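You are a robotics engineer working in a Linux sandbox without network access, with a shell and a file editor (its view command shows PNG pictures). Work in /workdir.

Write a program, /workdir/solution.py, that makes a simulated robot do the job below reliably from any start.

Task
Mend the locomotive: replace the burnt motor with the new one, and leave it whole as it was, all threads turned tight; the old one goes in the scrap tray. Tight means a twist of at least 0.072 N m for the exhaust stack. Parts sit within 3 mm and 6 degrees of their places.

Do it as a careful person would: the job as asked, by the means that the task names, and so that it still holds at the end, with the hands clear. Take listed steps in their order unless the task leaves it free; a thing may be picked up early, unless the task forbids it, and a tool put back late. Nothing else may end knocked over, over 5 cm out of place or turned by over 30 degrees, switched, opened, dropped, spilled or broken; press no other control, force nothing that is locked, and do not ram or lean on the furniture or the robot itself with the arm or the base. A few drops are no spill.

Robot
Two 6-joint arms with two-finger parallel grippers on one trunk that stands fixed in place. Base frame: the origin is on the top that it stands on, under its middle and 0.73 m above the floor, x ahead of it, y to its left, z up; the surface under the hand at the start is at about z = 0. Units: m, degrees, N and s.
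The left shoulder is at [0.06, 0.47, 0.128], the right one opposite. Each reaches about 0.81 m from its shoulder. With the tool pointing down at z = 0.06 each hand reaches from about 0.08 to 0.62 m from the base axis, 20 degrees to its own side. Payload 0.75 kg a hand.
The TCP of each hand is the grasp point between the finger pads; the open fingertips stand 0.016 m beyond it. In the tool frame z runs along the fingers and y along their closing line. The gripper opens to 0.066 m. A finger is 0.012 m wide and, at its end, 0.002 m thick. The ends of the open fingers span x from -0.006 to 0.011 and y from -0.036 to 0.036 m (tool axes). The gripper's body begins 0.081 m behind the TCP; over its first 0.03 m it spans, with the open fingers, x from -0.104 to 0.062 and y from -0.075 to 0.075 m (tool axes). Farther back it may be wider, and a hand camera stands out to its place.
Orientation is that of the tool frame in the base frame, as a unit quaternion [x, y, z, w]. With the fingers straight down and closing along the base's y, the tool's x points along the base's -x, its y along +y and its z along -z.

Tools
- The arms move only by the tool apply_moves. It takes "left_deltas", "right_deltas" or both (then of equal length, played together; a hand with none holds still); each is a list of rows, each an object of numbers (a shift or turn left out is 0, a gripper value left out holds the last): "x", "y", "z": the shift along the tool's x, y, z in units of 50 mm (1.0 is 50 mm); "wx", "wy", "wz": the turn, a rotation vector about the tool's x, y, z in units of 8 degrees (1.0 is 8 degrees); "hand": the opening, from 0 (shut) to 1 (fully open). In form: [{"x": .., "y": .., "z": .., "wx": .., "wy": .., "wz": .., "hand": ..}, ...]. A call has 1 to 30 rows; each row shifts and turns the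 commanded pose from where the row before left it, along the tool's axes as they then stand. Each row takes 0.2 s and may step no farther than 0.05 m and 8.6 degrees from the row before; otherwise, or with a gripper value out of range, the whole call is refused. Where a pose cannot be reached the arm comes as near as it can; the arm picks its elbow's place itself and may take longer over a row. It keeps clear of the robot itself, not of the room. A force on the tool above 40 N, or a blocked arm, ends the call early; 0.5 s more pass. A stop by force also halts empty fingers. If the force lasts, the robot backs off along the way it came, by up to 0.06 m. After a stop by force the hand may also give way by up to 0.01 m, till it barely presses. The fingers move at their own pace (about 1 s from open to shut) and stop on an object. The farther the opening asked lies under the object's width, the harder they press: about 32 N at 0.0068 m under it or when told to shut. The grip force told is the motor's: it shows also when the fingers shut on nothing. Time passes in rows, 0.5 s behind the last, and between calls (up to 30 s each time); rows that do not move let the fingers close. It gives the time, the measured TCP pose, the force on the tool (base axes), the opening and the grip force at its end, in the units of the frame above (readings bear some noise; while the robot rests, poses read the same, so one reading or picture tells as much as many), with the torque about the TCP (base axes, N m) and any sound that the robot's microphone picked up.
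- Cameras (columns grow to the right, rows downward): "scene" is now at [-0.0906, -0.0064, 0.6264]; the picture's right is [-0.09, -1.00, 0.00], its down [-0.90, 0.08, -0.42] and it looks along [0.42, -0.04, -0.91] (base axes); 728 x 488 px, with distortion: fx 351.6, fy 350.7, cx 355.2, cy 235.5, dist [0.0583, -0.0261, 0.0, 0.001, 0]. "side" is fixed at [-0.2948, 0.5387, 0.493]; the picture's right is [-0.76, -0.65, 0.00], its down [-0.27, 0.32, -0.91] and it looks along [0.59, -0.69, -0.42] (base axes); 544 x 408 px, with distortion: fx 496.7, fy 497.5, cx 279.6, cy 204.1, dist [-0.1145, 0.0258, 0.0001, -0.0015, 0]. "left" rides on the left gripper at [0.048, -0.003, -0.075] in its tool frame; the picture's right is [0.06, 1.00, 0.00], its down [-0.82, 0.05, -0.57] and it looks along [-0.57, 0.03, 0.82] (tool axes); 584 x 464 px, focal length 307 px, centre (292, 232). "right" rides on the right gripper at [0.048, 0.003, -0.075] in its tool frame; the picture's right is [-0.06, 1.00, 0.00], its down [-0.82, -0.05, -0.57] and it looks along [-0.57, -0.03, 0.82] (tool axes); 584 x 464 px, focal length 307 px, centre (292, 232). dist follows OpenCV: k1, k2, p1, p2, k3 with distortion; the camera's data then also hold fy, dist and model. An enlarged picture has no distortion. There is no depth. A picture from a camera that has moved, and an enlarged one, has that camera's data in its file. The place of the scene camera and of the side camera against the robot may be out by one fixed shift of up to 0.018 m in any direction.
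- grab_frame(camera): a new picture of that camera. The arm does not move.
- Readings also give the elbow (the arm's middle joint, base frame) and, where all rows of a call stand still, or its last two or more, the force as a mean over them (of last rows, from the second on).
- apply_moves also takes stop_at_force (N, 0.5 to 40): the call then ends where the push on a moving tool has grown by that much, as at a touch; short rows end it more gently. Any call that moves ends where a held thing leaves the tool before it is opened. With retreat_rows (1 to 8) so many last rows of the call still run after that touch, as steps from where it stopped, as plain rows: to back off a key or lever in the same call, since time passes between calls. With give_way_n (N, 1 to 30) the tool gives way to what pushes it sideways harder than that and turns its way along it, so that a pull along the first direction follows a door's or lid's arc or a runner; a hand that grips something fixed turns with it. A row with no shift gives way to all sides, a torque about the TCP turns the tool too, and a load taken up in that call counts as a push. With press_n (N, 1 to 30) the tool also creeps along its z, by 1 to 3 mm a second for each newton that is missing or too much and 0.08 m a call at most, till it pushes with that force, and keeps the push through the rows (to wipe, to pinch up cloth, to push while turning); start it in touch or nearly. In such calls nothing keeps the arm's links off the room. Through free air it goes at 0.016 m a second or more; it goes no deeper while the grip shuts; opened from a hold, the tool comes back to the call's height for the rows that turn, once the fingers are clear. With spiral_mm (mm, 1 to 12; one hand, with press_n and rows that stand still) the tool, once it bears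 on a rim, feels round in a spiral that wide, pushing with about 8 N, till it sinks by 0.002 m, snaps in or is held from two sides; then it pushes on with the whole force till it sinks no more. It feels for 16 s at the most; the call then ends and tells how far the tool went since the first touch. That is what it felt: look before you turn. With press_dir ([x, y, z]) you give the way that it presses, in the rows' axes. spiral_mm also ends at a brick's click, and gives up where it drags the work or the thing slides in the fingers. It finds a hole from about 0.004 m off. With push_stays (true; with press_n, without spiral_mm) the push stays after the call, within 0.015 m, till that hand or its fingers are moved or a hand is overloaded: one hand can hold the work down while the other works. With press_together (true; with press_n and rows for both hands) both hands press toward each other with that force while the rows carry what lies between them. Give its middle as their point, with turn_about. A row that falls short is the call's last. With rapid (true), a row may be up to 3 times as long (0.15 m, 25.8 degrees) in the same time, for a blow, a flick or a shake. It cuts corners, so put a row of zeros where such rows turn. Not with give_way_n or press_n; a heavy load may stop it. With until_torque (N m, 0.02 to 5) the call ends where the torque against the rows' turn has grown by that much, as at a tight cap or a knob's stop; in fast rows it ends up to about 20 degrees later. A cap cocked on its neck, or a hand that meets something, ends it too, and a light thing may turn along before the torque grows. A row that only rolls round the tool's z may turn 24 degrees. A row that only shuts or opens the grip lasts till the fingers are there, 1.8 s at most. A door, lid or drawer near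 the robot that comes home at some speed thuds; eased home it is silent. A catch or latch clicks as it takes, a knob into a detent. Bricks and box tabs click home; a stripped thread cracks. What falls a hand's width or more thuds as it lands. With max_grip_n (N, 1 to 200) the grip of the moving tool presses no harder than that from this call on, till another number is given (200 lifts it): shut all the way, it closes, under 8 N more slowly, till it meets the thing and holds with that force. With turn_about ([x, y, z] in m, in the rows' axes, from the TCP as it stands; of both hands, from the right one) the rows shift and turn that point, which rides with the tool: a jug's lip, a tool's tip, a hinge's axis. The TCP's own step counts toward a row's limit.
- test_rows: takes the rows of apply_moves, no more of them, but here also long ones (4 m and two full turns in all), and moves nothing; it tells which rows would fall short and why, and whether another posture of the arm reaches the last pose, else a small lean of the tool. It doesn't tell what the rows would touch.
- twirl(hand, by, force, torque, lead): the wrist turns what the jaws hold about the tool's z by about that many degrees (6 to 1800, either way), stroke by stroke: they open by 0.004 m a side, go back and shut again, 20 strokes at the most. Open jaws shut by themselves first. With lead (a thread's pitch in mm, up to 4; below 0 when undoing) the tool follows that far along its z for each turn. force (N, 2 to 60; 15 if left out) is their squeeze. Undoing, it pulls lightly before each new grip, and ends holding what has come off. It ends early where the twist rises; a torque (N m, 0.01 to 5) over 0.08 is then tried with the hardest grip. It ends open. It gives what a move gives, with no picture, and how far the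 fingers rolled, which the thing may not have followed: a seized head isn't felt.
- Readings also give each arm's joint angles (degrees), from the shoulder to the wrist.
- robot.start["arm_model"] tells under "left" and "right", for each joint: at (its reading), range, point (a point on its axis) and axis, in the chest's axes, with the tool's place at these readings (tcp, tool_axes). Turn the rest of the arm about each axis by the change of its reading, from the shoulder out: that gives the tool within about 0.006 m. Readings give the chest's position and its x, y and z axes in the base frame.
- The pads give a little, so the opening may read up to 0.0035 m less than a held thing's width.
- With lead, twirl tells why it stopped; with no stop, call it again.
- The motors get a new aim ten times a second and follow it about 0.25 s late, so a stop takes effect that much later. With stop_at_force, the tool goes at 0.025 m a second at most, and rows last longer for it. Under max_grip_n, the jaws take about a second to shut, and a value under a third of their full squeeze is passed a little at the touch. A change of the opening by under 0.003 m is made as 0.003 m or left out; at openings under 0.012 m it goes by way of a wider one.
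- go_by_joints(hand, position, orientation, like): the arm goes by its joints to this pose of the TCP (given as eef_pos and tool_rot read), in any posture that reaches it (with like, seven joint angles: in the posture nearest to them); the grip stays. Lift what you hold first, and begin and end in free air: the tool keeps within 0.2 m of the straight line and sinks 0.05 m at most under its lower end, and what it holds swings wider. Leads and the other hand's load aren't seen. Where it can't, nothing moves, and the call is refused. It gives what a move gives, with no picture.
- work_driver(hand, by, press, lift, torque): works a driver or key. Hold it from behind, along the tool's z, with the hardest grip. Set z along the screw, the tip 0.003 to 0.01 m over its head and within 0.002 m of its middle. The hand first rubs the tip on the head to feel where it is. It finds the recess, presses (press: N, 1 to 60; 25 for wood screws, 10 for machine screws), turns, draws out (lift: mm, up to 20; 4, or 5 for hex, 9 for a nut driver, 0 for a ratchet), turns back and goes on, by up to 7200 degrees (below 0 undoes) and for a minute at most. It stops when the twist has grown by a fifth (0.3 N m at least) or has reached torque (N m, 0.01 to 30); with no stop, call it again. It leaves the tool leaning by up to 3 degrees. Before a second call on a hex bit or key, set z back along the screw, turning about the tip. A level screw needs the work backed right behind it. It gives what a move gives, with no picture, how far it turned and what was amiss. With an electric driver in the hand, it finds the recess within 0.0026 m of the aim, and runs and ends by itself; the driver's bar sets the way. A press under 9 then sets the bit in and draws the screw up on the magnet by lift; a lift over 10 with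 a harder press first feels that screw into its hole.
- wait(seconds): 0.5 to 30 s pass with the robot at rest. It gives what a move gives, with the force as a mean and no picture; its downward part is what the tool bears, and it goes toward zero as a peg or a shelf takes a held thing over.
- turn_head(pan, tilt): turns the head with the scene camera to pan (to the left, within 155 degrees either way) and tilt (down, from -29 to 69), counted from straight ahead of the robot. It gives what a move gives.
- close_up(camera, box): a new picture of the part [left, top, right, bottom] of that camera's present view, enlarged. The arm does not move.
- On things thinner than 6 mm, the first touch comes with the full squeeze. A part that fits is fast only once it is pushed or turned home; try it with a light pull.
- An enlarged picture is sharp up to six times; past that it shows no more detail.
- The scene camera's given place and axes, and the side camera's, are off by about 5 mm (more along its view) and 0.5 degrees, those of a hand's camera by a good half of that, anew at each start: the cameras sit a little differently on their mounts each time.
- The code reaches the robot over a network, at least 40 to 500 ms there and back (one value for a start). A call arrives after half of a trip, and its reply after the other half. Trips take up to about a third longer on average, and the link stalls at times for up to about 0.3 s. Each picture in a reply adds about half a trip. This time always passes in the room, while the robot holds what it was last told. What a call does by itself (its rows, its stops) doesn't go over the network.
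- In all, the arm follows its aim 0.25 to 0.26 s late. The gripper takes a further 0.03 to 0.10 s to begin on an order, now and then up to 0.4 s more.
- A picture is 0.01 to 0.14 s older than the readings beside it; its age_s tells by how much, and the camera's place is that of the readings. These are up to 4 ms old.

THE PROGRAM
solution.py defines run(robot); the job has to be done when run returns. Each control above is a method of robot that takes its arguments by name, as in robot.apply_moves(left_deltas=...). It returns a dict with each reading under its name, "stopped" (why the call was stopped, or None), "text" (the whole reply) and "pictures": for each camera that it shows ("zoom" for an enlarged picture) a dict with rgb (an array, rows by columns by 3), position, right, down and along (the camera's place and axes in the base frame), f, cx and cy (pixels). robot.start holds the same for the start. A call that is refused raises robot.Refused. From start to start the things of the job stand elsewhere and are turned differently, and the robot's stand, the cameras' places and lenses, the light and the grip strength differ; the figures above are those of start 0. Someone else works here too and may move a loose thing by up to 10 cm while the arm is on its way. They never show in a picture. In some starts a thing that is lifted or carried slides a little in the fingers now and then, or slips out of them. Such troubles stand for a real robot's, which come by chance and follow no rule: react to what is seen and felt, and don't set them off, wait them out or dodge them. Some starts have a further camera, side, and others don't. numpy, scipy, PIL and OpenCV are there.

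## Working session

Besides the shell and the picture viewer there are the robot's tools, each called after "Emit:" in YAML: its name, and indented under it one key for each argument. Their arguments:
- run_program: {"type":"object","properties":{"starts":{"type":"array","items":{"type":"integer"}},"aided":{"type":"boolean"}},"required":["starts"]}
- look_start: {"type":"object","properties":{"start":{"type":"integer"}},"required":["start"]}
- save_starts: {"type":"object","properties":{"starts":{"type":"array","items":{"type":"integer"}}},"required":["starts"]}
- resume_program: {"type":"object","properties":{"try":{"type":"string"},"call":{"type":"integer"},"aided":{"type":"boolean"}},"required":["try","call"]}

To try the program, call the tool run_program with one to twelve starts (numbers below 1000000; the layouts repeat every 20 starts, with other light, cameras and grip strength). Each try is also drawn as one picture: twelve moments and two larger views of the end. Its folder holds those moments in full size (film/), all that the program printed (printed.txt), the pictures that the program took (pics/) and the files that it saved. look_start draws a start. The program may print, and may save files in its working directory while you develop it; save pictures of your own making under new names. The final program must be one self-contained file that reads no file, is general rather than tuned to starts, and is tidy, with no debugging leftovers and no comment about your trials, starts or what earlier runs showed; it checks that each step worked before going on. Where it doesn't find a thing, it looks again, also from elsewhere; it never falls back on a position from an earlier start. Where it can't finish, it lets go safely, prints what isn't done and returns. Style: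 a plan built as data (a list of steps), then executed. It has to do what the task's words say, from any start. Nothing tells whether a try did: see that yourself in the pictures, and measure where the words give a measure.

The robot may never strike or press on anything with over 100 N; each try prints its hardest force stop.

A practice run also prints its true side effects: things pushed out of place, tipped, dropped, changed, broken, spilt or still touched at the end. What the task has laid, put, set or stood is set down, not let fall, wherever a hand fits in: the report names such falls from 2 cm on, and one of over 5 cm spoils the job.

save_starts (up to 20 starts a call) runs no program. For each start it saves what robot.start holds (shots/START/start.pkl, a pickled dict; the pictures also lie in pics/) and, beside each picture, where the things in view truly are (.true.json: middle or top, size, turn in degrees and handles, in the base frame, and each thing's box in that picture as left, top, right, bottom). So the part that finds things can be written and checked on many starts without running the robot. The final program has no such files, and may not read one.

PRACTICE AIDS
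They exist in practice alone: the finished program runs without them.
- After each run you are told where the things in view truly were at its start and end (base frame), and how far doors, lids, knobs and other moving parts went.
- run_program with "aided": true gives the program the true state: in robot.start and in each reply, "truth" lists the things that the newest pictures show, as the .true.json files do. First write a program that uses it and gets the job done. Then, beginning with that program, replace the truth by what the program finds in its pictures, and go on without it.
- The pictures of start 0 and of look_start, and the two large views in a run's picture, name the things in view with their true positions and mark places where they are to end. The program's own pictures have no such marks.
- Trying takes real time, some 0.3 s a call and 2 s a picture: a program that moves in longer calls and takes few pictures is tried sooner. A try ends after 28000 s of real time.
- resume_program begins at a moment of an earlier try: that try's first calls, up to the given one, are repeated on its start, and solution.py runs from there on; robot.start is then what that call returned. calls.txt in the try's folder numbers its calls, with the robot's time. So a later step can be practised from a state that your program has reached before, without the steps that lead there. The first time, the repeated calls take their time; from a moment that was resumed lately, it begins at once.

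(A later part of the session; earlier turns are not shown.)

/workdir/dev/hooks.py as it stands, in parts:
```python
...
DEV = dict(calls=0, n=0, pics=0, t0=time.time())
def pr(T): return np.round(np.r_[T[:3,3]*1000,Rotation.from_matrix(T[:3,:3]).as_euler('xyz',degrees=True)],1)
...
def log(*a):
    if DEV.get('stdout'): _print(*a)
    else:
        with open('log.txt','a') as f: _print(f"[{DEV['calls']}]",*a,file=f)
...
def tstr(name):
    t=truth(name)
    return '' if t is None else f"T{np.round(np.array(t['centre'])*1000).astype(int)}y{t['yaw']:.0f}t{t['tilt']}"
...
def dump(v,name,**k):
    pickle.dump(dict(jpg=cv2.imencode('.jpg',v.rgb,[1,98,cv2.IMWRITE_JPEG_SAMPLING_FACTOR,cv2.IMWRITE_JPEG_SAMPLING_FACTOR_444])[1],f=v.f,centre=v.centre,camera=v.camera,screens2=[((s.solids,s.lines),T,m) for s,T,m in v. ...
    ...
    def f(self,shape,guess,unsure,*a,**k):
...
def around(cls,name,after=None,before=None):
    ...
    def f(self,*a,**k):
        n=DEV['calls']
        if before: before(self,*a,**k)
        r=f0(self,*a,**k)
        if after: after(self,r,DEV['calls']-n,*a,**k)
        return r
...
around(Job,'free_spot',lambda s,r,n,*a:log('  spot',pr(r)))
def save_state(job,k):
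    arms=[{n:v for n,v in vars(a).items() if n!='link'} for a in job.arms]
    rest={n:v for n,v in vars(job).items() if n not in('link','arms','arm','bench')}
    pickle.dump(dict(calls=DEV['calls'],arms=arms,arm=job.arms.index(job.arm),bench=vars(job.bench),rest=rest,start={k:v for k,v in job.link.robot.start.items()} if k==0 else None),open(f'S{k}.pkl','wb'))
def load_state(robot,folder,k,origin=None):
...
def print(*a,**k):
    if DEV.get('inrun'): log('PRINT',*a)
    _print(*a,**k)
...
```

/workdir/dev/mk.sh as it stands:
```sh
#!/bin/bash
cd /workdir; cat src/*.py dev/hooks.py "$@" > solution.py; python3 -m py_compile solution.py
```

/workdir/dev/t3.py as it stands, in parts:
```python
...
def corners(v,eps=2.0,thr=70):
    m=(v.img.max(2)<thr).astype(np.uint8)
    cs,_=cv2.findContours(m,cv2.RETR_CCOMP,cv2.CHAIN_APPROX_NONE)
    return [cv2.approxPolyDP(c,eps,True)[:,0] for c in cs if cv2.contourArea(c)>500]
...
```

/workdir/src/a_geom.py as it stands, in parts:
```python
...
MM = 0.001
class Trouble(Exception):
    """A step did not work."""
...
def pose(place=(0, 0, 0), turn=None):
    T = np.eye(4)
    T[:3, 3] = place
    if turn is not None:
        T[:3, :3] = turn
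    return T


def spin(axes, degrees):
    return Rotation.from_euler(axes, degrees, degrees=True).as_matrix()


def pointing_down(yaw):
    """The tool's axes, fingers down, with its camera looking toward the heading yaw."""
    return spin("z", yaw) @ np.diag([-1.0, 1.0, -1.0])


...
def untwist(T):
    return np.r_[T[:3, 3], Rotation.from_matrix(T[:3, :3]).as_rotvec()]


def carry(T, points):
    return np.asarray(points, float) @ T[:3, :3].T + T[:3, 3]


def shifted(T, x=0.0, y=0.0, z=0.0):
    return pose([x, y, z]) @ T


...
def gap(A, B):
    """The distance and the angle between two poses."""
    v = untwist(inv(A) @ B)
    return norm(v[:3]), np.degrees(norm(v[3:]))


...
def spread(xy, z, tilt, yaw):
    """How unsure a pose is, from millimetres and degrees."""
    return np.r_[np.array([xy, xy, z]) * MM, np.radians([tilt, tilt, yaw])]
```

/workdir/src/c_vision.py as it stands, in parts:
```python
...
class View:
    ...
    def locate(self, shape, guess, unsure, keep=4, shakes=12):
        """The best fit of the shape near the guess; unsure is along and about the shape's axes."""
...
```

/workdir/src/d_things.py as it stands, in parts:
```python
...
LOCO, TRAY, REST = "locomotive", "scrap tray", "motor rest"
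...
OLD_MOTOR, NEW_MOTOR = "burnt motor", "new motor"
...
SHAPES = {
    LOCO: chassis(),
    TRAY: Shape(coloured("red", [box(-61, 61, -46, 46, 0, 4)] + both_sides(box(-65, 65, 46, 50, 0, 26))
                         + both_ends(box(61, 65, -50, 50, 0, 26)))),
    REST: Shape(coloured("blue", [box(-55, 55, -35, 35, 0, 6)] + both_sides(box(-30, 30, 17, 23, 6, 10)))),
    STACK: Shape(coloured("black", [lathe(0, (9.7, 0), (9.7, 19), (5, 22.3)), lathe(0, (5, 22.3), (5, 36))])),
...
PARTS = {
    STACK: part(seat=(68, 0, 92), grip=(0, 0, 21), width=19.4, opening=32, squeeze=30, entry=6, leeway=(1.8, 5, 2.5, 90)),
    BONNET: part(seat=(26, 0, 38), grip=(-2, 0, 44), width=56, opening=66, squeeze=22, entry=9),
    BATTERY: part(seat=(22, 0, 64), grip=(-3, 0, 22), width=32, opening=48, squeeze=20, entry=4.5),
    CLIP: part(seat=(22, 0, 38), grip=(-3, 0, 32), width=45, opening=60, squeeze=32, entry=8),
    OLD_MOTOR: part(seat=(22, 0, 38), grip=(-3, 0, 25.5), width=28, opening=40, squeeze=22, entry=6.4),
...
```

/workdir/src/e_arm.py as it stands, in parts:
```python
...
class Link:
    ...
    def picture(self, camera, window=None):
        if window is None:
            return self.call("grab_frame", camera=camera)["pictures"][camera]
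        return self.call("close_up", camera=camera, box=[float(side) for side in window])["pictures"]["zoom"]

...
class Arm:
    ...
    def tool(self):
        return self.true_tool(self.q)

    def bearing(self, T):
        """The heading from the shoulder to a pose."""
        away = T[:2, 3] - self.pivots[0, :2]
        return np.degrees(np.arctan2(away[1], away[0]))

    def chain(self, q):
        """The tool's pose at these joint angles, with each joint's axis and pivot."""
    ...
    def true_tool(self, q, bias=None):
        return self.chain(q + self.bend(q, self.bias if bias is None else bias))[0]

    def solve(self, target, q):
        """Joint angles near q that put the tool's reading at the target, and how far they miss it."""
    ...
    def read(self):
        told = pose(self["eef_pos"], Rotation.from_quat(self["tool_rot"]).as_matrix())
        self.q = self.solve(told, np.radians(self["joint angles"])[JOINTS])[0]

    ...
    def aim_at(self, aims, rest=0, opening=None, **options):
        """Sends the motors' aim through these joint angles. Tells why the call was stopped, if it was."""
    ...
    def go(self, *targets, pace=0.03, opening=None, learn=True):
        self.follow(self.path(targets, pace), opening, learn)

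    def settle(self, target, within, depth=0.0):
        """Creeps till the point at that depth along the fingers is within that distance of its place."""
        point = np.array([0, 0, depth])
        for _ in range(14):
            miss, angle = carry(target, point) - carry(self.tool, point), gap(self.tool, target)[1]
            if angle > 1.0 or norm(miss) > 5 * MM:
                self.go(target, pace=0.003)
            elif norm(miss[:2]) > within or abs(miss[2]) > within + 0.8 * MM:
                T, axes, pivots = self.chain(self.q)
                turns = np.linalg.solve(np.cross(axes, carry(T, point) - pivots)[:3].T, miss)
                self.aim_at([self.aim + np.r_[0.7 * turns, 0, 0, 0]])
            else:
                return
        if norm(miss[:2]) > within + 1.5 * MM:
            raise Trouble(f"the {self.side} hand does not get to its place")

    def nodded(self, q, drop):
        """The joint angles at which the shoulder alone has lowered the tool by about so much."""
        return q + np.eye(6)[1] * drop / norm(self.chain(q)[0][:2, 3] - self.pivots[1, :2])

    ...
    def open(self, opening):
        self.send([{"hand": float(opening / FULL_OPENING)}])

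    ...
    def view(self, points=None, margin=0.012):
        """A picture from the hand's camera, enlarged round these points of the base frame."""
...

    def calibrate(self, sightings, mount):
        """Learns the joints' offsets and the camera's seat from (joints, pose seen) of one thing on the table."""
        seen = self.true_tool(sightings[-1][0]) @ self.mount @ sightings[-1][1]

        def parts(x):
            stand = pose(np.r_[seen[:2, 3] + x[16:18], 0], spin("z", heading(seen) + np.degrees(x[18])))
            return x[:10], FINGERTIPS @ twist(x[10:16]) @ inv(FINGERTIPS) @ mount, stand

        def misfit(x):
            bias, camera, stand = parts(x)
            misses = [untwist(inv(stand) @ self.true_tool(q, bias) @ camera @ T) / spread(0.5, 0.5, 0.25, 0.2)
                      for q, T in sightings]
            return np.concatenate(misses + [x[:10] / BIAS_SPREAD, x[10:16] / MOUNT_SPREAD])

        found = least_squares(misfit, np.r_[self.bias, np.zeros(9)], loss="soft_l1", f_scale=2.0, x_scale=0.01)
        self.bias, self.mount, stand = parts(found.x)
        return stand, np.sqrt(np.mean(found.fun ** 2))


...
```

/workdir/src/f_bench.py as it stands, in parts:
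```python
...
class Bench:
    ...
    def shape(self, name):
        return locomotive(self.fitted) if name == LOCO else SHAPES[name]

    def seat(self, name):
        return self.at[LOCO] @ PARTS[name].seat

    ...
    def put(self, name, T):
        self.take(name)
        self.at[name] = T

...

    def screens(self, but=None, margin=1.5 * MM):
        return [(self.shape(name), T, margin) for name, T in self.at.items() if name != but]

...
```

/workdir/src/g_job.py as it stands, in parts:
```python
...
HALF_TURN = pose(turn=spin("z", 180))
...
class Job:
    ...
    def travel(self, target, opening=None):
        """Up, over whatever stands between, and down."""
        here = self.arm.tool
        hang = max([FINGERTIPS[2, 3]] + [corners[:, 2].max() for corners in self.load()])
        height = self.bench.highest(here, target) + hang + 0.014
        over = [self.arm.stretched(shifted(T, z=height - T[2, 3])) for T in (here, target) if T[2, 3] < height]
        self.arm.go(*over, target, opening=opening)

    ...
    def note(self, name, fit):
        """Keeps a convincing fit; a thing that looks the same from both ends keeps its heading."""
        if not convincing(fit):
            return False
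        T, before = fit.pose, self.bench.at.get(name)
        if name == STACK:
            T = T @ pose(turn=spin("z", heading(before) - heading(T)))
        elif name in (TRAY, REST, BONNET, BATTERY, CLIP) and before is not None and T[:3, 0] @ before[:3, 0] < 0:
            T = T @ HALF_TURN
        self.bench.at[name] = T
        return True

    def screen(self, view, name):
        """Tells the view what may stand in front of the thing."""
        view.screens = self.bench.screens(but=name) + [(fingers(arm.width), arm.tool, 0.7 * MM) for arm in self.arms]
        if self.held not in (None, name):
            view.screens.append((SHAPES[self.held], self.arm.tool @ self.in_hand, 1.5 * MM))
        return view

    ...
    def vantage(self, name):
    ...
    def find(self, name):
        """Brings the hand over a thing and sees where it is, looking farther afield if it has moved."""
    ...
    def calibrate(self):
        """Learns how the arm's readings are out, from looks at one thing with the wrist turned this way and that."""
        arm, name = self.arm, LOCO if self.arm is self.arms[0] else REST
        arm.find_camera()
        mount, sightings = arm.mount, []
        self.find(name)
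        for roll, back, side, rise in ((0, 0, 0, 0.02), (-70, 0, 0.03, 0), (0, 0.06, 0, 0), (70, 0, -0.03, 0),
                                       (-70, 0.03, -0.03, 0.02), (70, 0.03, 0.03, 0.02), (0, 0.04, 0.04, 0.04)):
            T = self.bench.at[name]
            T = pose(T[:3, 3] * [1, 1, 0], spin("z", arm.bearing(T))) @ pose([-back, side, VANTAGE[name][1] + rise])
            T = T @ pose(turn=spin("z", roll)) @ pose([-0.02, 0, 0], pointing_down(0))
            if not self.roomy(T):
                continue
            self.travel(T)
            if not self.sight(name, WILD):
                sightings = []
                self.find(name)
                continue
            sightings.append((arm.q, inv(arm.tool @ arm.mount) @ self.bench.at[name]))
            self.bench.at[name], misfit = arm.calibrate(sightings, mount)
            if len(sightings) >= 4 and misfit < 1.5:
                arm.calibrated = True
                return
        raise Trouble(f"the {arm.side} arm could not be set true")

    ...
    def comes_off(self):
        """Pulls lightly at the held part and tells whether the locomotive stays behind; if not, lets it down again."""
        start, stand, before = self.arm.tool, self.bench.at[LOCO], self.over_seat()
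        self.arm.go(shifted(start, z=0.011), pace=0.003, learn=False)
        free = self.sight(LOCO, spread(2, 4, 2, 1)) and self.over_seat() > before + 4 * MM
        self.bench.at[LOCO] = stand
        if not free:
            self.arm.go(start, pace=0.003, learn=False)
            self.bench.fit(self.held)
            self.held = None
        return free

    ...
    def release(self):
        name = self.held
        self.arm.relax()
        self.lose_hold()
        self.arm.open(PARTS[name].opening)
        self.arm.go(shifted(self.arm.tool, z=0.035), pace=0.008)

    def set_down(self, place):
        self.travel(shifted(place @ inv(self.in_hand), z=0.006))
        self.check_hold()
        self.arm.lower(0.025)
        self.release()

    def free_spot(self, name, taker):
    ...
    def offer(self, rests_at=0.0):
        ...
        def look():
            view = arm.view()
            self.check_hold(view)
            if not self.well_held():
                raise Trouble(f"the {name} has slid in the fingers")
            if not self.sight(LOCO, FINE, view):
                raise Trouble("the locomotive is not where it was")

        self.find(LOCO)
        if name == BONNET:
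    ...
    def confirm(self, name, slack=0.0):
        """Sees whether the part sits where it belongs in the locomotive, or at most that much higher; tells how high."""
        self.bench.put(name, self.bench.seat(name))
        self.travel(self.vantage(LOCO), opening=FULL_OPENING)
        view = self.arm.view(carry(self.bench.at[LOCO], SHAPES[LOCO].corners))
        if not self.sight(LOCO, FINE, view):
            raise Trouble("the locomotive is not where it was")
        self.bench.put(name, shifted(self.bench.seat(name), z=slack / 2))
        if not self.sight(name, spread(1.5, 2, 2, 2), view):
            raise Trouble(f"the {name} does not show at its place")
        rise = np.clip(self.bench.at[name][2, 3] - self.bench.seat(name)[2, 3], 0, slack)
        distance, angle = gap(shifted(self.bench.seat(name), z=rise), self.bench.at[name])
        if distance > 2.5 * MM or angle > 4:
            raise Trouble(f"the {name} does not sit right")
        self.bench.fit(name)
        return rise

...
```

Emit:
resume_program:
  try: "029_start0"
  call: 282
  aided: true

```text
start 0: the program ran to its end; ended at 801 s after 168 calls; force stops 0; side effects: none; picture: runs/031_start0/film.png
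truly, at the start (base frame, m): diesel locomotive middle [0.217, -0.034, 0.056], turned -66.0 degrees; new motor middle [0.206, 0.227, 0.017], turned -90.0 degrees; engine bonnet middle [0.228, -0.058, 0.065], turned -66.0 degrees; exhaust stack middle [0.245, -0.096, 0.11], turned -66.0 degrees; scrap tray top [0.258, -0.271, 0.004], turned -107.0 degrees; locomotive leaflet middle [0.469, -0.071, 0.133], turned -86.0 degrees; motor rest middle [0.206, 0.22, 0.005], turned -90.0 degrees; scrap tray middle [0.258, -0.271, 0.013], turned -107.0 degrees
truly, at the end (base frame, m): diesel locomotive middle [0.217, -0.034, 0.056], turned -66.0 degrees; new motor middle [0.224, -0.05, 0.051], turned -75.0 degrees; battery pack middle [0.127, -0.236, 0.008], turned -88.0 degrees; engine bonnet middle [0.093, -0.087, 0.027], turned 32.0 degrees; motor clip middle [0.037, -0.221, 0.015], turned -58.0 degrees; exhaust stack middle [0.139, -0.16, 0.018], turned -133.0 degrees; burnt motor middle [0.258, -0.27, 0.015], turned -108.0 degrees; scrap tray top [0.258, -0.27, 0.004], turned -107.0 degrees; locomotive leaflet middle [0.469, -0.071, 0.133], turned -86.0 degrees; scrap tray middle [0.258, -0.27, 0.013], turned -107.0 degrees; motor rest middle [0.206, 0.22, 0.005], turned -90.0 degrees
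```

```bash
cd /workdir; cut -c1-150 runs/031_start0/log.txt | awk '/ramp/{exit} {print}'; python3 - <<'E'
import re,numpy as np
L=open('/workdir/runs/031_start0/log.txt').read().split('ramp ')[1:]
for j,b in enumerate(L):
    rows=[[np.array(x.split(),float) for x in re.findall(r'\[([^\]]*)\]',l)[1:3]] for l in b.split('\n') if 'aim-q' in l]
    print(j,' '.join(f"{r[0][j]:.2f}/{r[1][j]-rows[1][1][j]:.2f}" for r in rows[1:]))
E
```

```text
[217] lag [[-0.54 -1.18 -0.63  0.08  0.05 -0.45]
 [-0.08  0.21  0.31  0.69  0.74 -0.25]]
[218]    aim-q [ 0.19 -0.8   2.86  0.05 -3.68 -0.35] q [63.63 19.43 79.09] miss [ -2.1   1.9 -13.3]
[219]    aim-q [ 0.06 -0.09  2.53  0.18 -3.65 -0.07] q [63.77 19.48 82.12] miss [ -1.2   2.4 -17.3]
[220]    aim-q [ 0.21  0.13  2.36  0.4  -3.54 -0.03] q [63.72 19.65 82.26] miss [ -2.3   3.7 -15. ]
[221]    aim-q [ 0.13  0.27  1.68  0.26 -3.26  0.03] q [63.91 19.77 83.12] miss [ 0.8  5.  -9.8]
[222]    aim-q [ 0.18  0.04  2.04  0.16 -3.62  0.16] q [63.96 20.2  82.95] miss [ 1.3  4.7 -7.4]
[223]    aim-q [ 0.06  0.01  2.1   0.43 -3.42 -0.13] q [64.18 20.2  83.07] miss [ 1.5  3.8 -6.7]
[224]    aim-q [ 0.48  0.06  2.09  0.11 -3.35  0.06] q [63.74 20.12 83.26] miss [-0.2  4.8 -6.3]
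[225]    aim-q [ 0.06  0.05  1.6   0.24 -3.24 -0.24] q [64.27 20.15 83.94] miss [ 3.6  5.5 -2.8]
[226]    aim-q [ 0.34  0.    2.08  0.17 -3.68 -0.09] q [63.92 20.19 83.65] miss [ 1.4  6.1 -4. ]
[227]    aim-q [ 0.04  0.05  2.04  0.38 -3.3  -0.27] q [64.32 20.14 83.87] miss [ 3.   4.4 -3.1]
[228]    aim-q [ 0.25  0.13  1.88  0.13 -3.17 -0.26] q [64.01 20.07 84.21] miss [ 2.2  5.5 -2. ]
[229]    aim-q [ 0.09 -0.2   1.98  0.35 -3.38 -0.11] q [64.24 20.39 84.22] miss [3.  5.5 0.5]
[230]    aim-q [ 0.19 -0.33  2.19  0.22 -3.39 -0.13] q [64.09 20.39 84.11] miss [2.1 4.8 0.1]
[231]    aim-q [ 0.13  0.01  1.99  0.21 -3.55 -0.07] q [64.18 19.92 84.47] miss [ 3.4  5.9 -1.8]
[232] STOPPED apply_moves stopped in row 6 (right hand): the held thing left the tool; the commanded pose is now the measured one
[232] TEXT apply_moves ['stopped in row 6 (right hand): the held thing left the tool; the commanded pose is now the measured one']
[232]    aim-q [0. 0. 0. 0. 0. 0.] q [64.09 19.94 83.54] miss [-0.5  1.5 -6.1]
[232] the right hand was stopped: stopped in row 6 (right hand): the held thing left the tool; the commanded pose is now the measured one
[233]    aim-q [ 0.01 -0.37  0.02  0.    0.38 -0.09] q [64.28 19.4  84.1 ] miss [ 2.4  0.7 12.3]
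[234]    aim-q [ 0.1  -0.19 -0.49 -0.21  0.63 -0.01] q [64.11 19.99 86.95] miss [ 2.3  2.8 11.2]
[235]    aim-q [-0.07 -0.21  0.13  0.05  0.05 -0.34] q [64.43 20.05 86.06] miss [1.8 1.4 7.6]
[236]    aim-q [ 0.02 -0.23  0.5   0.   -0.1  -0.38] q [64.26 20.08 85.5 ] miss [0.1 0.4 5.1]
[237]    aim-q [ 0.02 -0.11  0.21  0.03  0.24 -0.05] q [64.27 19.95 85.61] miss [0.  0.3 4.6]
[238]    aim-q [ 0.03 -0.59  0.28  0.02  0.11 -0.07] q [64.28 20.02 85.52] miss [0.1 0.3 4.8]
[239]    aim-q [ 0.05 -1.01  0.25 -0.1   0.12 -0.02] q [64.25 20.01 85.53] miss [0.3 0.2 4.7]
[240]    aim-q [ 0.02 -1.4   0.26 -0.08  0.19 -0.13] q [64.27 19.99 85.5 ] miss [ 0.2 -0.2  4.4]
[241]    aim-q [ 0.03 -1.49  0.24 -0.16  0.25  0.01] q [64.23 19.65 85.56] miss [ 0.1 -0.2  2.1]
[242]    aim-q [-0.02 -1.41  0.18 -0.13  0.28 -0.05] q [64.27 19.35 85.66] miss [ 0.4 -0.   0.3]
[243]    aim-q [ 0.03 -0.05  0.15  0.02  0.05 -0.06] q [64.27 19.95 85.48] miss [0.3 0.8 4. ]
[244]    aim-q [ 0.05 -0.41  0.06 -0.1   0.12 -0.16] q [64.25 20.02 85.47] miss [0.4 0.4 4.4]
[245]    aim-q [ 0.11 -0.76 -0.05 -0.23  0.04 -0.06] q [64.17 19.99 85.52] miss [0.5 1.  4.5]
[246]    aim-q [ 0.11 -1.06 -0.16 -0.22  0.1  -0.06] q [64.17 19.97 85.49] miss [0.3 0.7 4.2]
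[247]    aim-q [ 0.09 -1.14 -0.24 -0.17  0.18  0.06] q [64.19 19.72 85.49] miss [0.1 0.3 2.2]
[248]    aim-q [ 0.1  -1.34 -0.11 -0.18 -0.07 -0.13] q [64.19 19.74 85.32] miss [0.2 0.3 1.5]
[248]    settle 14 [ 0.2  0.2  1.6  0.2 -0.5  0.1]
[249]    aim-q [ 0.1   0.    0.06 -0.11  0.12  0.09] q [64.06 19.02 82.96] miss [0.  0.5 3.6]
[250]    aim-q [ 0.1  -0.14 -0.5  -0.23  0.38  0.08] q [64.1  20.13 85.85] miss [1.2 1.9 6.9]
[251]    aim-q [ 0.12 -0.03 -0.23 -0.14  0.38  0.18] q [64.16 20.   85.31] miss [-0.1  0.6  3.4]
[252]    aim-q [ 0.15 -0.4  -0.13 -0.16  0.09  0.16] q [64.16 20.09 85.15] miss [0.1 0.8 3.3]
[253]    aim-q [ 0.16 -0.63 -0.21 -0.05  0.03  0.21] q [64.18 20.08 85.12] miss [-0.1  1.   3.1]
[254]    aim-q [ 0.18 -0.84 -0.29 -0.04  0.12  0.18] q [64.21 20.08 85.09] miss [-0.1  0.5  3. ]
[255]    aim-q [ 0.19 -1.03 -0.36 -0.02  0.21  0.16] q [64.23 20.03 85.12] miss [-0.1  0.3  2.7]
[256]    aim-q [ 0.24 -1.19 -0.22 -0.1   0.32  0.2 ] q [64.2  19.95 84.95] miss [-0.6 -0.8  1.3]
[257]    aim-q [ 0.24 -1.17 -0.09 -0.07  0.35  0.17] q [64.21 19.72 84.98] miss [-0.6 -0.9 -0.3]
[258]    aim-q [ 0.24 -1.14 -0.07 -0.05  0.49  0.22] q [64.23 19.61 85.12] miss [-0.5 -0.8 -0.5]
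[259]    aim-q [ 0.23 -1.15  0.03 -0.08  0.28  0.13] q [64.25 19.58 85.16] miss [ 0.2 -0.1 -0.5]
[259]    settle 9 [-0.1  0.1 -0.5  0.5 -0.4 -0.2]
[260]    aim-q [ 0.13 -0.24 -0.03 -0.3   0.2   0.09] q [64.1 19.3 82.5] miss [ 0.1 -0.4  3.4]
[261]    aim-q [ 0.12 -0.37 -0.01 -0.15 -0.08  0.12] q [64.14 20.25 84.81] miss [-0.1  0.5  2.6]
[262]    aim-q [ 0.17 -0.61 -0.   -0.01 -0.05  0.13] q [64.09 20.26 84.73] miss [-0.8  0.4  2.7]
[263]    aim-q [ 0.16 -0.86  0.12 -0.02 -0.15  0.02] q [64.19 20.27 84.61] miss [-0.2 -0.1  2.1]
[264]    aim-q [ 0.14 -1.06  0.2  -0.02 -0.2  -0.02] q [64.22 20.25 84.57] miss [-0.  -0.2  1.8]
[265]    aim-q [ 0.15 -1.17  0.15 -0.1   0.15  0.05] q [64.2  20.17 84.65] miss [-0.3 -1.   1.6]
[266]    aim-q [ 0.08 -1.34  0.26  0.03  0.23 -0.04] q [64.25 20.09 84.71] miss [-0.3 -1.1  1.2]
[267]    aim-q [ 0.05 -1.53  0.42  0.03  0.21 -0.04] q [64.26 20.05 84.72] miss [-0.2 -1.   1. ]
[268]    aim-q [ 0.03 -1.47  0.4   0.04  0.24 -0.05] q [64.26 19.8  84.89] miss [ 0.  -0.4 -0.1]
[268]    settle 7 [-0.4 -0.1 -0.1  0.5 -0.1 -0. ]
[269]    aim-q [ 0.15 -0.35  0.35 -0.18  0.02 -0.03] q [64.11 19.21 81.84] miss [-1.  -1.6 -0.7]
[270]    aim-q [ 0.1  -0.31  0.02 -0.19  0.02  0.18] q [64.18 20.04 84.83] miss [0.6 0.5 1. ]
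[270]    settle 0 [ 0.3  0.2  0.7 -0.1  0.1 -0.2]
[271]    aim-q [ 0.13 -0.42  0.1  -0.09  0.21  0.22] q [64.12 19.23 82.12] miss [-0.7 -0.5  0.9]
[272]    aim-q [ 0.16 -0.28 -0.11 -0.14  0.23  0.07] q [64.1  19.95 84.84] miss [0.  0.6 0.4]
[273]    aim-q [ 0.23 -0.24 -0.06 -0.25  0.08  0.14] q [64.03 19.96 84.67] miss [ 0.1  0.5 -0.6]
[274]    aim-q [ 0.18 -0.1  -0.13 -0.12  0.15  0.06] q [64.08 19.93 84.67] miss [ 0.   0.2 -0.8]
[274]    settle 2 [ 0.2  0.1 -0.8  0.1 -0.1  0.2]
0 0.09/0.00 0.17/-0.03 0.20/-0.02 0.21/0.01 0.18/0.08 0.22/0.08 0.17/0.16 0.22/0.16 0.25/0.17 0.28/0.18 0.26/0.24 0.34/0.20 0.37/0.21 0.41/0.21 0.36/0.30 0.31/0.31 0.21/0.37 0.17/0.37 0.12/0.38 0.08/0.38 0.06/0.36 0.02/0.36 0.04/0.30 0.01/0.29 -0.02/0.28 -0.06/0.28 -0.09/0.27 -0.13/0.26 -0.14/0.24 -0.16/0.22 -0.18/0.20 -0.20/0.17 -0.05/-0.01 -0.08/-0.02 -0.06/-0.08
1 -0.46/0.00 -0.56/-0.02 -0.63/-0.07 -0.80/-0.03 -0.92/-0.02 -0.95/-0.11 -1.14/-0.05 -1.17/-0.13 -1.28/-0.15 -1.39/-0.16 -1.46/-0.21 -1.56/-0.22 -1.61/-0.29 -1.29/-0.74 -1.31/-0.83 -1.18/-0.84 -1.15/-0.75 -0.94/-0.85 -0.79/-0.88 -0.62/-0.93 -0.51/-0.91 -0.39/-0.92 -0.28/-0.91 -0.20/-0.86 -0.09/-0.86 0.01/-0.84 0.19/-0.90 0.32/-0.90 0.46/-0.93 0.52/-0.87 0.67/-0.89 0.78/-0.88 0.54/-0.52 0.64/-0.50 0.65/-0.40
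2 0.26/0.00 0.30/0.01 0.46/-0.09 0.44/-0.01 0.45/0.05 0.47/0.08 0.41/0.20 0.42/0.26 0.08/0.66 0.10/0.70 0.16/0.70 0.16/0.76 0.12/0.85 0.22/0.81 0.28/0.81 0.23/0.80 0.19/0.79 0.16/0.75 0.14/0.72 0.19/0.61 0.22/0.51 0.17/0.50 -0.00/0.62 -0.03/0.58 -0.04/0.53 -0.13/0.57 -0.13/0.50 -0.19/0.50 -0.20/0.45 -0.29/0.49 -0.14/0.28 -0.14/0.21 0.05/-0.04 0.09/-0.14 0.16/-0.26
```

```bash
cd /workdir; cat > dev/x.py <<'E'
def run(robot):
    job=load_state(robot,'029_start3',2); DEV['job']=job
    a=job.arm=job.arms[1]; name=REST
    job.bench.at.pop(NEW_MOTOR)
    job.find(name); T0=job.bench.at[name]
    def look(tag):
        DEV['quiet']=True
        v=a.view(carry(T0,SHAPES[name].corners),0.015); f=job.screen(v,name).locate(SHAPES[name],job.bench.at[name],spread(4,3,2,2)); job.bench.at[name]=f.pose
        DEV['quiet']=False
        log(tag,'aim-q',np.degrees(a.aim-a.q).round(2)[3:5],'q',np.degrees(a.q).round(2)[3:5],'tcp',(a.tool[:3,3]*1000).round(1),'seen',pr(f.pose),round(f.score,2))
        REC.append((a.q,inv(a.tool@a.mount)@f.pose,tag))
    REC=[]
    for j in (3,4):
        for k,s in enumerate([1]*20+[-1]*30):
            a.aim_at([a.aim+np.eye(6)[j]*s*np.radians(0.1)])
            if k%5==4: look(j)
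            else: log(j,'aim-q',np.degrees(a.aim-a.q).round(2)[3:5],'q',np.degrees(a.q).round(2)[3:5],'tcp',(a.tool[:3,3]*1000).round(1))
    T=pose(T0[:3,3]*[1,1,0]+[0,0,0.15],spin('z',a.bearing(T0)))
    for roll in (-120,-80,-40,0,40,80,120,80,40,0,-40,-80,-120):
        a.go(T@pose(turn=spin('z',roll))@pose([-0.02,0,0],pointing_down(0))); look(f'roll{roll}')
    for back in (0.0,0.03,0.06,0.09,0.06,0.03,0.0):
        a.go(T@pose([-back,0,0],pointing_down(0))); look(f'back{back}')
    pickle.dump(REC,open('rec.pkl','wb'))
E
dev/mk.sh dev/x.py
```

```text
(no output)
```

Emit:
resume_program:
  try: "029_start3"
  call: 63
  aided: true

```text
start 3: the program ran to its end; ended at 345 s after 163 calls; force stops 0; side effects: none; picture: runs/032_start3/film.png
truly, at the start (base frame, m): diesel locomotive middle [0.248, -0.037, 0.056], turned -116.0 degrees; new motor middle [0.306, 0.227, 0.017], turned -90.0 degrees; engine bonnet middle [0.236, -0.06, 0.065], turned -116.0 degrees; exhaust stack middle [0.218, -0.098, 0.11], turned -116.0 degrees; scrap tray top [0.362, -0.283, 0.004], turned -84.0 degrees; motor rest middle [0.306, 0.22, 0.005], turned -90.0 degrees; scrap tray middle [0.362, -0.283, 0.013], turned -84.0 degrees; locomotive leaflet middle [0.611, -0.073, 0.133], turned -93.0 degrees
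truly, at the end (base frame, m): diesel locomotive middle [0.248, -0.037, 0.056], turned -116.0 degrees; new motor middle [0.132, 0.024, 0.011], turned -31.0 degrees; engine bonnet middle [0.236, -0.06, 0.065], turned -116.0 degrees; exhaust stack middle [0.218, -0.098, 0.11], turned -116.0 degrees; scrap tray top [0.362, -0.283, 0.004], turned -84.0 degrees; motor rest middle [0.306, 0.22, 0.005], turned -90.0 degrees; scrap tray middle [0.362, -0.283, 0.013], turned -84.0 degrees; locomotive leaflet middle [0.611, -0.073, 0.133], turned -93.0 degrees
```

```bash
cd /workdir; cut -c1-150 runs/032_start3/log.txt
```

```text
[64]   find left motor rest
[66]    L001 l rest s=0.82 c=0.92 v=1.00 d=[ 0.5  0.2  1.2  0.2 -0.2  0.2] T[306 220   5]y-90t0
[67] 3 aim-q [-0.15  0.35] q [ 3.09 69.81] tcp [302.8 249.9 143. ]
[68] 3 aim-q [-0.3   0.31] q [ 3.33 69.85] tcp [302.3 249.3 143.1]
[69] 3 aim-q [-0.2   0.27] q [ 3.33 69.89] tcp [302.3 249.2 143.3]
[70] 3 aim-q [-0.09  0.25] q [ 3.33 69.91] tcp [302.3 249.1 143.4]
[72] 3 aim-q [-0.12  0.2 ] q [ 3.45 69.96] tcp [302.4 249.1 143.6] seen [302.9 229.    1.4   0.3  -0.2  91. ] 0.8
[73] 3 aim-q [-0.25  0.15] q [ 3.68 70.01] tcp [301.7 248.1 143.9]
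[74] 3 aim-q [-0.15  0.17] q [ 3.68 69.99] tcp [301.7 248.1 143.8]
[75] 3 aim-q [-0.05  0.16] q [ 3.68 70.  ] tcp [301.7 248.1 143.9]
[76] 3 aim-q [0.05 0.16] q [ 3.68 70.  ] tcp [301.7 248.1 143.9]
[78] 3 aim-q [-0.22  0.12] q [ 4.05 70.04] tcp [300.9 247.2 144. ] seen [302.8 229.1   1.5   0.1  -0.4  91.1] 0.81
[79] 3 aim-q [-0.12  0.2 ] q [ 4.05 69.97] tcp [301.1 247.1 144.2]
[80] 3 aim-q [-0.02  0.18] q [ 4.05 69.99] tcp [301.1 247.1 144.3]
[81] 3 aim-q [-0.29  0.2 ] q [ 4.42 69.96] tcp [300.3 246.3 144.1]
[82] 3 aim-q [-0.19  0.18] q [ 4.42 69.98] tcp [300.3 246.2 144.2]
[84] 3 aim-q [-0.09  0.18] q [ 4.42 69.98] tcp [300.3 246.3 144.2] seen [302.9 229.    1.3  -0.   -0.3  91.1] 0.81
[85] 3 aim-q [0.02 0.14] q [ 4.42 70.02] tcp [300.3 246.2 144.4]
[86] 3 aim-q [-0.25  0.26] q [ 4.79 69.9 ] tcp [299.6 245.5 144.5]
[87] 3 aim-q [-0.15  0.25] q [ 4.79 69.91] tcp [299.7 245.5 144.5]
[88] 3 aim-q [-0.04  0.13] q [ 4.78 70.03] tcp [299.7 245.5 144.5]
[90] 3 aim-q [-0.31  0.01] q [ 5.14 70.15] tcp [299.2 245.  145. ] seen [302.6 228.9   1.9   0.1  -1.2  91.2] 0.78
[91] 3 aim-q [-0.41 -0.01] q [ 5.14 70.17] tcp [299.3 245.  145.1]
[92] 3 aim-q [-0.39  0.12] q [ 5.02 70.04] tcp [299.4 245.  145.1]
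[93] 3 aim-q [-0.38  0.17] q [ 4.91 69.99] tcp [299.7 245.2 144.9]
[94] 3 aim-q [-0.48  0.17] q [ 4.91 69.99] tcp [299.7 245.2 144.9]
[96] 3 aim-q [-0.58  0.19] q [ 4.91 69.97] tcp [299.7 245.2 144.8] seen [302.8 229.1   1.6  -0.1  -0.5  91. ] 0.79
[97] 3 aim-q [-0.68  0.23] q [ 4.91 69.93] tcp [299.6 245.4 144.6]
[98] 3 aim-q [-0.66  0.23] q [ 4.79 69.94] tcp [300.  245.8 144.6]
[99] 3 aim-q [-0.76  0.23] q [ 4.79 69.93] tcp [299.9 245.9 144.6]
[100] 3 aim-q [-0.61  0.23] q [ 4.54 69.93] tcp [300.3 246.2 144.6]
[102] 3 aim-q [-0.71  0.26] q [ 4.54 69.91] tcp [300.2 246.3 144.5] seen [303.1 229.2   1.8  -0.2  -0.4  91.1] 0.79
[103] 3 aim-q [-0.69  0.32] q [ 4.42 69.85] tcp [300.4 246.5 144.2]
[104] 3 aim-q [-0.3   0.21] q [ 3.93 69.95] tcp [301.3 248.1 144.2]
[105] 3 aim-q [-0.4  0.2] q [ 3.93 69.97] tcp [301.3 248.1 144.3]
[106] 3 aim-q [-0.5   0.17] q [ 3.93 69.99] tcp [301.4 248.  144.4]
[108] 3 aim-q [-0.6   0.15] q [ 3.93 70.01] tcp [301.4 248.  144.5] seen [302.9 229.1   1.6  -0.1  -0.4  91.1] 0.82
[109] 3 aim-q [-0.7   0.13] q [ 3.93 70.03] tcp [301.4 248.1 144.6]
[110] 3 aim-q [-0.68  0.15] q [ 3.81 70.01] tcp [301.7 248.3 144.5]
[111] 3 aim-q [-0.78  0.15] q [ 3.81 70.01] tcp [301.7 248.3 144.5]
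[112] 3 aim-q [-0.25  0.19] q [ 3.18 69.97] tcp [301.9 248.7 144.5]
[114] 3 aim-q [-0.35  0.17] q [ 3.18 69.99] tcp [301.9 248.7 144.6] seen [302.9 229.    1.5   0.   -0.3  91.1] 0.82
[115] 3 aim-q [-0.34  0.14] q [ 3.07 70.02] tcp [302.3 248.9 144.8]
[116] 3 aim-q [-0.44  0.14] q [ 3.07 70.03] tcp [302.4 248.9 144.8]
[117] 3 aim-q [-0.55  0.15] q [ 3.08 70.01] tcp [302.4 249.1 144.7]
[118] 3 aim-q [-0.65  0.17] q [ 3.08 69.99] tcp [302.5 249.1 144.6]
[120] 3 aim-q [-0.5   0.17] q [ 2.84 69.99] tcp [302.9 249.4 144.6] seen [303.  228.9   1.7   0.1  -1.1  91.2] 0.79
[121] 3 aim-q [-0.6   0.21] q [ 2.83 69.95] tcp [302.8 249.5 144.4]
[122] 3 aim-q [-0.21  0.12] q [ 2.34 70.04] tcp [303.6 250.9 144.4]
[123] 3 aim-q [-0.31  0.09] q [ 2.34 70.07] tcp [303.8 250.9 144.5]
[124] 3 aim-q [-0.42  0.22] q [ 2.35 69.94] tcp [304.  251.1 144.5]
[126] 3 aim-q [-0.52  0.22] q [ 2.35 69.94] tcp [304.  251.1 144.5] seen [302.8 228.7   1.4   0.3  -0.2  91.1] 0.79
[127] 4 aim-q [-0.52  0.19] q [ 2.35 70.07] tcp [304.1 251.1 144.5]
[128] 4 aim-q [-0.39  0.32] q [ 2.22 70.05] tcp [304.  251.2 144.4]
[129] 4 aim-q [-0.39  0.43] q [ 2.22 70.03] tcp [304.  251.2 144.3]
[130] 4 aim-q [-0.39  0.44] q [ 2.22 70.12] tcp [303.6 251.5 144.2]
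[132] 4 aim-q [-0.38  0.54] q [ 2.22 70.12] tcp [303.6 251.6 144.2] seen [302.9 229.1   1.4   0.1  -0.3  91.2] 0.81
[133] 4 aim-q [-0.39  0.64] q [ 2.22 70.12] tcp [303.6 251.8 144.2]
[134] 4 aim-q [-0.12  0.09] q [ 1.95 70.77] tcp [302.7 253.4 144.6]
[135] 4 aim-q [-0.12  0.15] q [ 1.95 70.81] tcp [302.8 253.3 144.8]
[136] 4 aim-q [-0.12  0.23] q [ 1.95 70.83] tcp [302.8 253.2 144.9]
[138] 4 aim-q [-0.12  0.31] q [ 1.95 70.85] tcp [302.8 253.2 145. ] seen [302.7 229.1   1.6   0.1  -0.4  91.1] 0.83
[139] 4 aim-q [-0.12  0.39] q [ 1.95 70.87] tcp [302.8 253.2 145.1]
[140] 4 aim-q [-0.12  0.49] q [ 1.95 70.87] tcp [302.8 253.2 145.1]
[141] 4 aim-q [-0.12  0.59] q [ 1.95 70.87] tcp [302.8 253.2 145.1]
[142] 4 aim-q [-0.12  0.6 ] q [ 1.95 70.96] tcp [302.3 253.7 145. ]
[144] 4 aim-q [-0.23  0.36] q [ 2.06 71.3 ] tcp [301.7 254.5 145. ] seen [302.8 229.    1.5   0.2  -0.3  91.1] 0.83
[145] 4 aim-q [-0.22  0.31] q [ 2.06 71.45] tcp [301.4 254.8 145.2]
[146] 4 aim-q [-0.22  0.39] q [ 2.05 71.47] tcp [301.4 254.8 145.3]
[147] 4 aim-q [-0.22  0.49] q [ 2.05 71.47] tcp [301.4 254.8 145.3]
[148] 4 aim-q [-0.22  0.57] q [ 2.05 71.49] tcp [301.4 254.8 145.4]
[150] 4 aim-q [-0.22  0.67] q [ 2.05 71.49] tcp [301.4 254.8 145.4] seen [302.9 228.9   1.6   0.1  -0.3  91.1] 0.81
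[151] 4 aim-q [-0.1   0.45] q [ 1.93 71.62] tcp [301.4 254.8 145.4]
[152] 4 aim-q [-0.21  0.21] q [ 2.04 71.75] tcp [300.7 254.8 145.5]
[153] 4 aim-q [-0.21  0.11] q [ 2.05 71.75] tcp [300.7 254.8 145.5]
[154] 4 aim-q [-0.21  0.01] q [ 2.05 71.75] tcp [300.7 254.7 145.5]
[156] 4 aim-q [-0.21 -0.11] q [ 2.04 71.77] tcp [300.8 254.6 145.6] seen [302.7 229.2   1.6  -0.   -0.4  91. ] 0.8
[157] 4 aim-q [-0.21 -0.24] q [ 2.04 71.8 ] tcp [301.  254.5 145.7]
[158] 4 aim-q [-0.21 -0.34] q [ 2.04 71.8 ] tcp [301.1 254.4 145.7]
[159] 4 aim-q [-0.23  0.15] q [ 2.06 71.21] tcp [302.4 253.  145.6]
[160] 4 aim-q [-0.23  0.09] q [ 2.06 71.17] tcp [302.3 253.1 145.4]
[162] 4 aim-q [-0.24 -0.04] q [ 2.07 71.2 ] tcp [302.8 253.8 145.5] seen [303.  229.    1.7   0.1  -0.3  91.1] 0.81
[163] 4 aim-q [-0.36 -0.12] q [ 2.2  71.18] tcp [302.8 253.9 145.4]
[164] 4 aim-q [-0.36 -0.24] q [ 2.19 71.2 ] tcp [302.8 253.8 145.5]
[165] 4 aim-q [-0.36 -0.34] q [ 2.19 71.2 ] tcp [302.9 253.8 145.5]
[166] 4 aim-q [-0.25 -0.17] q [ 2.08 70.93] tcp [303.6 253.1 145.3]
[168] 4 aim-q [-0.25 -0.25] q [ 2.08 70.91] tcp [303.6 253.1 145.2] seen [303.  229.4   1.1   0.4  -0.3  91. ] 0.82
[169] 4 aim-q [-0.26 -0.12] q [ 2.09 70.68] tcp [303.7 252.9 145.3]
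[170] 4 aim-q [-0.26 -0.22] q [ 2.09 70.68] tcp [303.8 252.9 145.3]
[171] 4 aim-q [-0.27 -0.09] q [ 2.1  70.45] tcp [304.4 251.9 145.2]
[172] 4 aim-q [-0.39 -0.07] q [ 2.23 70.33] tcp [304.4 251.9 145.2]
[174] 4 aim-q [-0.27 -0.17] q [ 2.1  70.33] tcp [304.5 251.9 145.2] seen [302.9 228.8   1.2   0.3  -0.1  91. ] 0.82
[175] 4 aim-q [-0.27 -0.27] q [ 2.1  70.33] tcp [304.6 251.7 145.2]
[176] 4 aim-q [-0.28 -0.08] q [ 2.11 70.04] tcp [305.6 250.8 145.5]
[177] 4 aim-q [-0.29 -0.16] q [ 2.12 70.02] tcp [305.8 250.9 145.4]
[178] 4 aim-q [-0.28 -0.29] q [ 2.12 70.05] tcp [305.9 250.8 145.5]
[180] 4 aim-q [-0.28 -0.39] q [ 2.12 70.05] tcp [305.9 250.8 145.5] seen [303.  229.    1.4   0.2  -0.2  91. ] 0.81
[181] 4 aim-q [-0.3  -0.15] q [ 2.13 69.71] tcp [306.6 249.8 145.5]
[182] 4 aim-q [-0.3  -0.23] q [ 2.13 69.69] tcp [306.6 249.9 145.4]
[183] 4 aim-q [-0.3  -0.33] q [ 2.13 69.69] tcp [306.7 250.  145.4]
[184] 4 aim-q [-0.3  -0.43] q [ 2.13 69.69] tcp [306.7 250.  145.4]
[186] 4 aim-q [-0.31 -0.15] q [ 2.14 69.31] tcp [307.6 249.2 145.3] seen [303.3 229.2   1.2   0.5  -0.1  91.1] 0.8
[188] roll-120 aim-q [-0.37 -0.02] q [ 3.08 72.97] tcp [321.2 236.  152.1] seen [303.5 228.3   1.3   0.2   0.3  91.1] 0.99
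[190] roll-80 aim-q [-0.03  0.31] q [ 2.62 72.1 ] tcp [314.2 244.8 149.5] seen [303.5 228.9   1.4   0.2  -0.1  91.1] 0.94
[192] roll-40 aim-q [-0.21  0.05] q [ 2.93 72.17] tcp [300.7 248.7 150.3] seen [302.6 229.4   1.4   0.1  -0.3  91.1] 0.82
[194] roll0 aim-q [0.12 0.37] q [ 2.6  71.68] tcp [288.7 242.7 149.9] seen [302.8 228.6   0.5   0.   -0.4  91.2] 0.85
[196] roll40 aim-q [-0.03  0.11] q [ 2.9  72.18] tcp [283.4 230.5 151.4] seen [301.9 228.4   1.4   0.4  -0.1  91.1] 0.9
[198] roll80 aim-q [0.07 0.14] q [ 2.83 72.37] tcp [286.2 217.3 150.1] seen [302.4 228.5   0.5   0.2   0.4  91. ] 0.86
[200] roll120 aim-q [-0.08 -0.07] q [ 3.03 73.01] tcp [296.5 210.3 150.1] seen [302.1 227.6   1.4   0.4   0.1  91.1] 0.9
[202] roll80 aim-q [0.02 0.16] q [ 2.89 72.22] tcp [287.4 216.6 149.7] seen [302.3 228.4   0.7   0.1   0.4  91. ] 0.83
[204] roll40 aim-q [0.02 0.42] q [ 2.91 71.71] tcp [284.5 229.4 149.7] seen [301.9 228.4   1.4   0.4  -0.1  91. ] 0.91
[206] roll0 aim-q [-0.03 -0.06] q [ 2.94 72.25] tcp [288.  243.2 150.2] seen [302.6 228.3  -0.1   0.4   0.2  91. ] 0.8
[208] roll-40 aim-q [0.07 0.23] q [ 2.8 71.9] tcp [301.4 248.2 150.1] seen [302.9 229.1   0.6  -0.3   1.1  90.9] 0.84
[210] roll-80 aim-q [0.04 0.1 ] q [ 2.86 72.41] tcp [314.8 246.7 150.7] seen [303.6 229.1   1.4   0.2  -0.   91. ] 0.95
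[212] roll-120 aim-q [-0.11  0.07] q [ 3.01 72.84] tcp [320.3 234.9 150. ] seen [303.7 228.2   1.3   0.2   0.3  91.1] 1.0
[214] back0.0 aim-q [0.04 0.18] q [ 2.9 72.4] tcp [303.  228.3 150. ] seen [302.  228.7   1.5   0.5  -0.1  91.1] 0.92
[216] back0.03 aim-q [-0.16  0.42] q [ 3.1  71.47] tcp [279.9 251.5 150.3] seen [302.9 228.5   0.5  -0.   -0.5  91.2] 0.91
[218] back0.06 aim-q [-0.07  0.06] q [ 3.01 71.8 ] tcp [260.4 271.1 150.7] seen [302.5 228.8   0.5   0.3  -0.1  91.1] 0.86
[220] back0.09 aim-q [-0.1   0.28] q [ 2.98 71.88] tcp [239.7 291.6 150.8] seen [302.9 228.5  -0.3   0.2   0.   91.1] 0.81
[222] back0.06 aim-q [-0.14  0.4 ] q [ 2.98 71.39] tcp [260.2 271.5 149.1] seen [302.7 228.5   0.2   0.   -0.3  91.2] 0.87
[224] back0.03 aim-q [-0.21  0.22] q [ 3.   71.85] tcp [281.8 248.3 149.9] seen [302.7 228.6   0.5   0.1  -0.6  91.3] 0.9
[226] back0.0 aim-q [ 0.03 -0.01] q [ 2.71 72.76] tcp [302.9 229.5 149.4] seen [302.8 228.8   0.1   0.1   0.3  91. ] 0.9
```

```bash
cd /workdir; python3 - <<'E'
s=open('src/e_arm.py').read()
old=s[s.index("    def settle(self"):s.index("    def nodded(self")]
new='''    def settle(self, target, within, depth=0.0):
        """Creeps till the point at that depth along the fingers is about within that distance of its place."""
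        point = np.array([0, 0, depth])
        for slack in within + np.arange(20) * 0.08 * MM:
            miss, angle = carry(target, point) - carry(self.tool, point), gap(self.tool, target)[1]
            if angle > 1.0 + slack / MM / 3 or norm(miss) > 5 * MM:
                self.go(target, pace=0.003)
            elif norm(miss[:2]) > slack or abs(miss[2]) > slack + 1 * MM:
                T, axes, pivots = self.chain(self.q)
                turns = np.linalg.solve(np.cross(axes, carry(T, point) - pivots)[:3].T, miss)
                self.aim_at([self.aim + np.r_[0.7 * turns, 0, 0, 0]])
            else:
                return
        raise Trouble(f"the {self.side} hand does not get to its place")

'''
s=s.replace(old,new)
s=s.replace('''    def calibrate(self, sightings, mount):
        """Learns the joints' offsets and the camera's seat from (joints, pose seen) of one thing on the table."""''','''    def calibrate(self, sightings, mount, unsure):
        """Learns the joints' offsets and the camera's seat from (joints, pose seen) of one thing on the table."""''')
s=s.replace('''            misses = [untwist(inv(stand) @ self.true_tool(q, bias) @ camera @ T) / spread(0.5, 0.5, 0.25, 0.2)
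                      for q, T in sightings]
''','''            misses = [untwist(inv(stand) @ self.true_tool(q, bias) @ camera @ T) / unsure for q, T in sightings]
''')
open('src/e_arm.py','w').write(s)
s=open('src/f_bench.py').read()
s=s.replace('''    def screens(self, but''','''    def bears(self, name, T):
        """Whether a pose is over a thing's footprint."""
        return (abs((inv(self.at[name]) @ T)[:2, 3]) < self.shape(name).corners.max(0)[:2]).all()

    def move(self, name, T):
        """Notes a thing's new place; parts that lie on it go along."""
        if name in self.at and name not in PARTS:
            shift = T @ inv(self.at[name])
            self.at.update({part: shift @ place for part, place in self.at.items() if part in PARTS and self.bears(name, place)})
        self.at[name] = T

    def screens(self, but''')
open('src/f_bench.py','w').write(s)
s=open('src/g_job.py').read()
s=s.replace('''            T = T @ HALF_TURN
        self.bench.at[name] = T
        return True''','''            T = T @ HALF_TURN
        self.bench.move(name, T)
        return True''')
s=s.replace('''        arm, name = self.arm, LOCO if self.arm is self.arms[0] else REST
''','''        arm = self.arm
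        name, unsure = (LOCO, spread(0.5, 0.5, 0.25, 0.2)) if arm is self.arms[0] else (REST, spread(0.6, 0.8, 0.5, 0.2))
''')
s=s.replace('''            self.bench.at[name], misfit = arm.calibrate(sightings, mount)
            if len(sightings) >= 4 and misfit < 1.5:''','''            stand, misfit = arm.calibrate(sightings, mount, unsure)
            self.bench.move(name, stand)
            if len(sightings) >= 4 and misfit < 0.3 * len(sightings):''')
s=s.replace('''        self.bench.at[LOCO] = stand
''','''        self.bench.move(LOCO, stand)
''')
s=s.replace('''            self.release()
        arm, idle''','''            self.release()
        arm, idle''')
s=s.replace('''        self.bench.put(name, self.bench.seat(name))
        self.travel(self.vantage(LOCO)''','''        self.bench.put(name, shifted(self.bench.seat(name), z=slack / 2))
        self.travel(self.vantage(LOCO)''')
s=s.replace('''            raise Trouble("the locomotive is not where it was")
        self.bench.put(name, shifted(self.bench.seat(name), z=slack / 2))
''','''            raise Trouble("the locomotive is not where it was")
''')
open('src/g_job.py','w').write(s)
s=open('dev/hooks.py').read()
s=s.replace("def save_state(job,k):",'''def after_recover(s,r,n):
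    if DEV.get('truth') is not None and not s.held:
        s.link.picture('scene'); log('   TRUTH',*[f"{k.split()[-1]}{tstr(k)}" for k in list(PARTS)+[LOCO]])
around(Job,'recover',after_recover)
def save_state(job,k):''')
open('dev/hooks.py','w').write(s)
E
dev/mk.sh; df -h /workdir | tail -1; du -sh runs
```

```text
/dev/vda        252G  2.5G   79G   3% /
859M	runs
```

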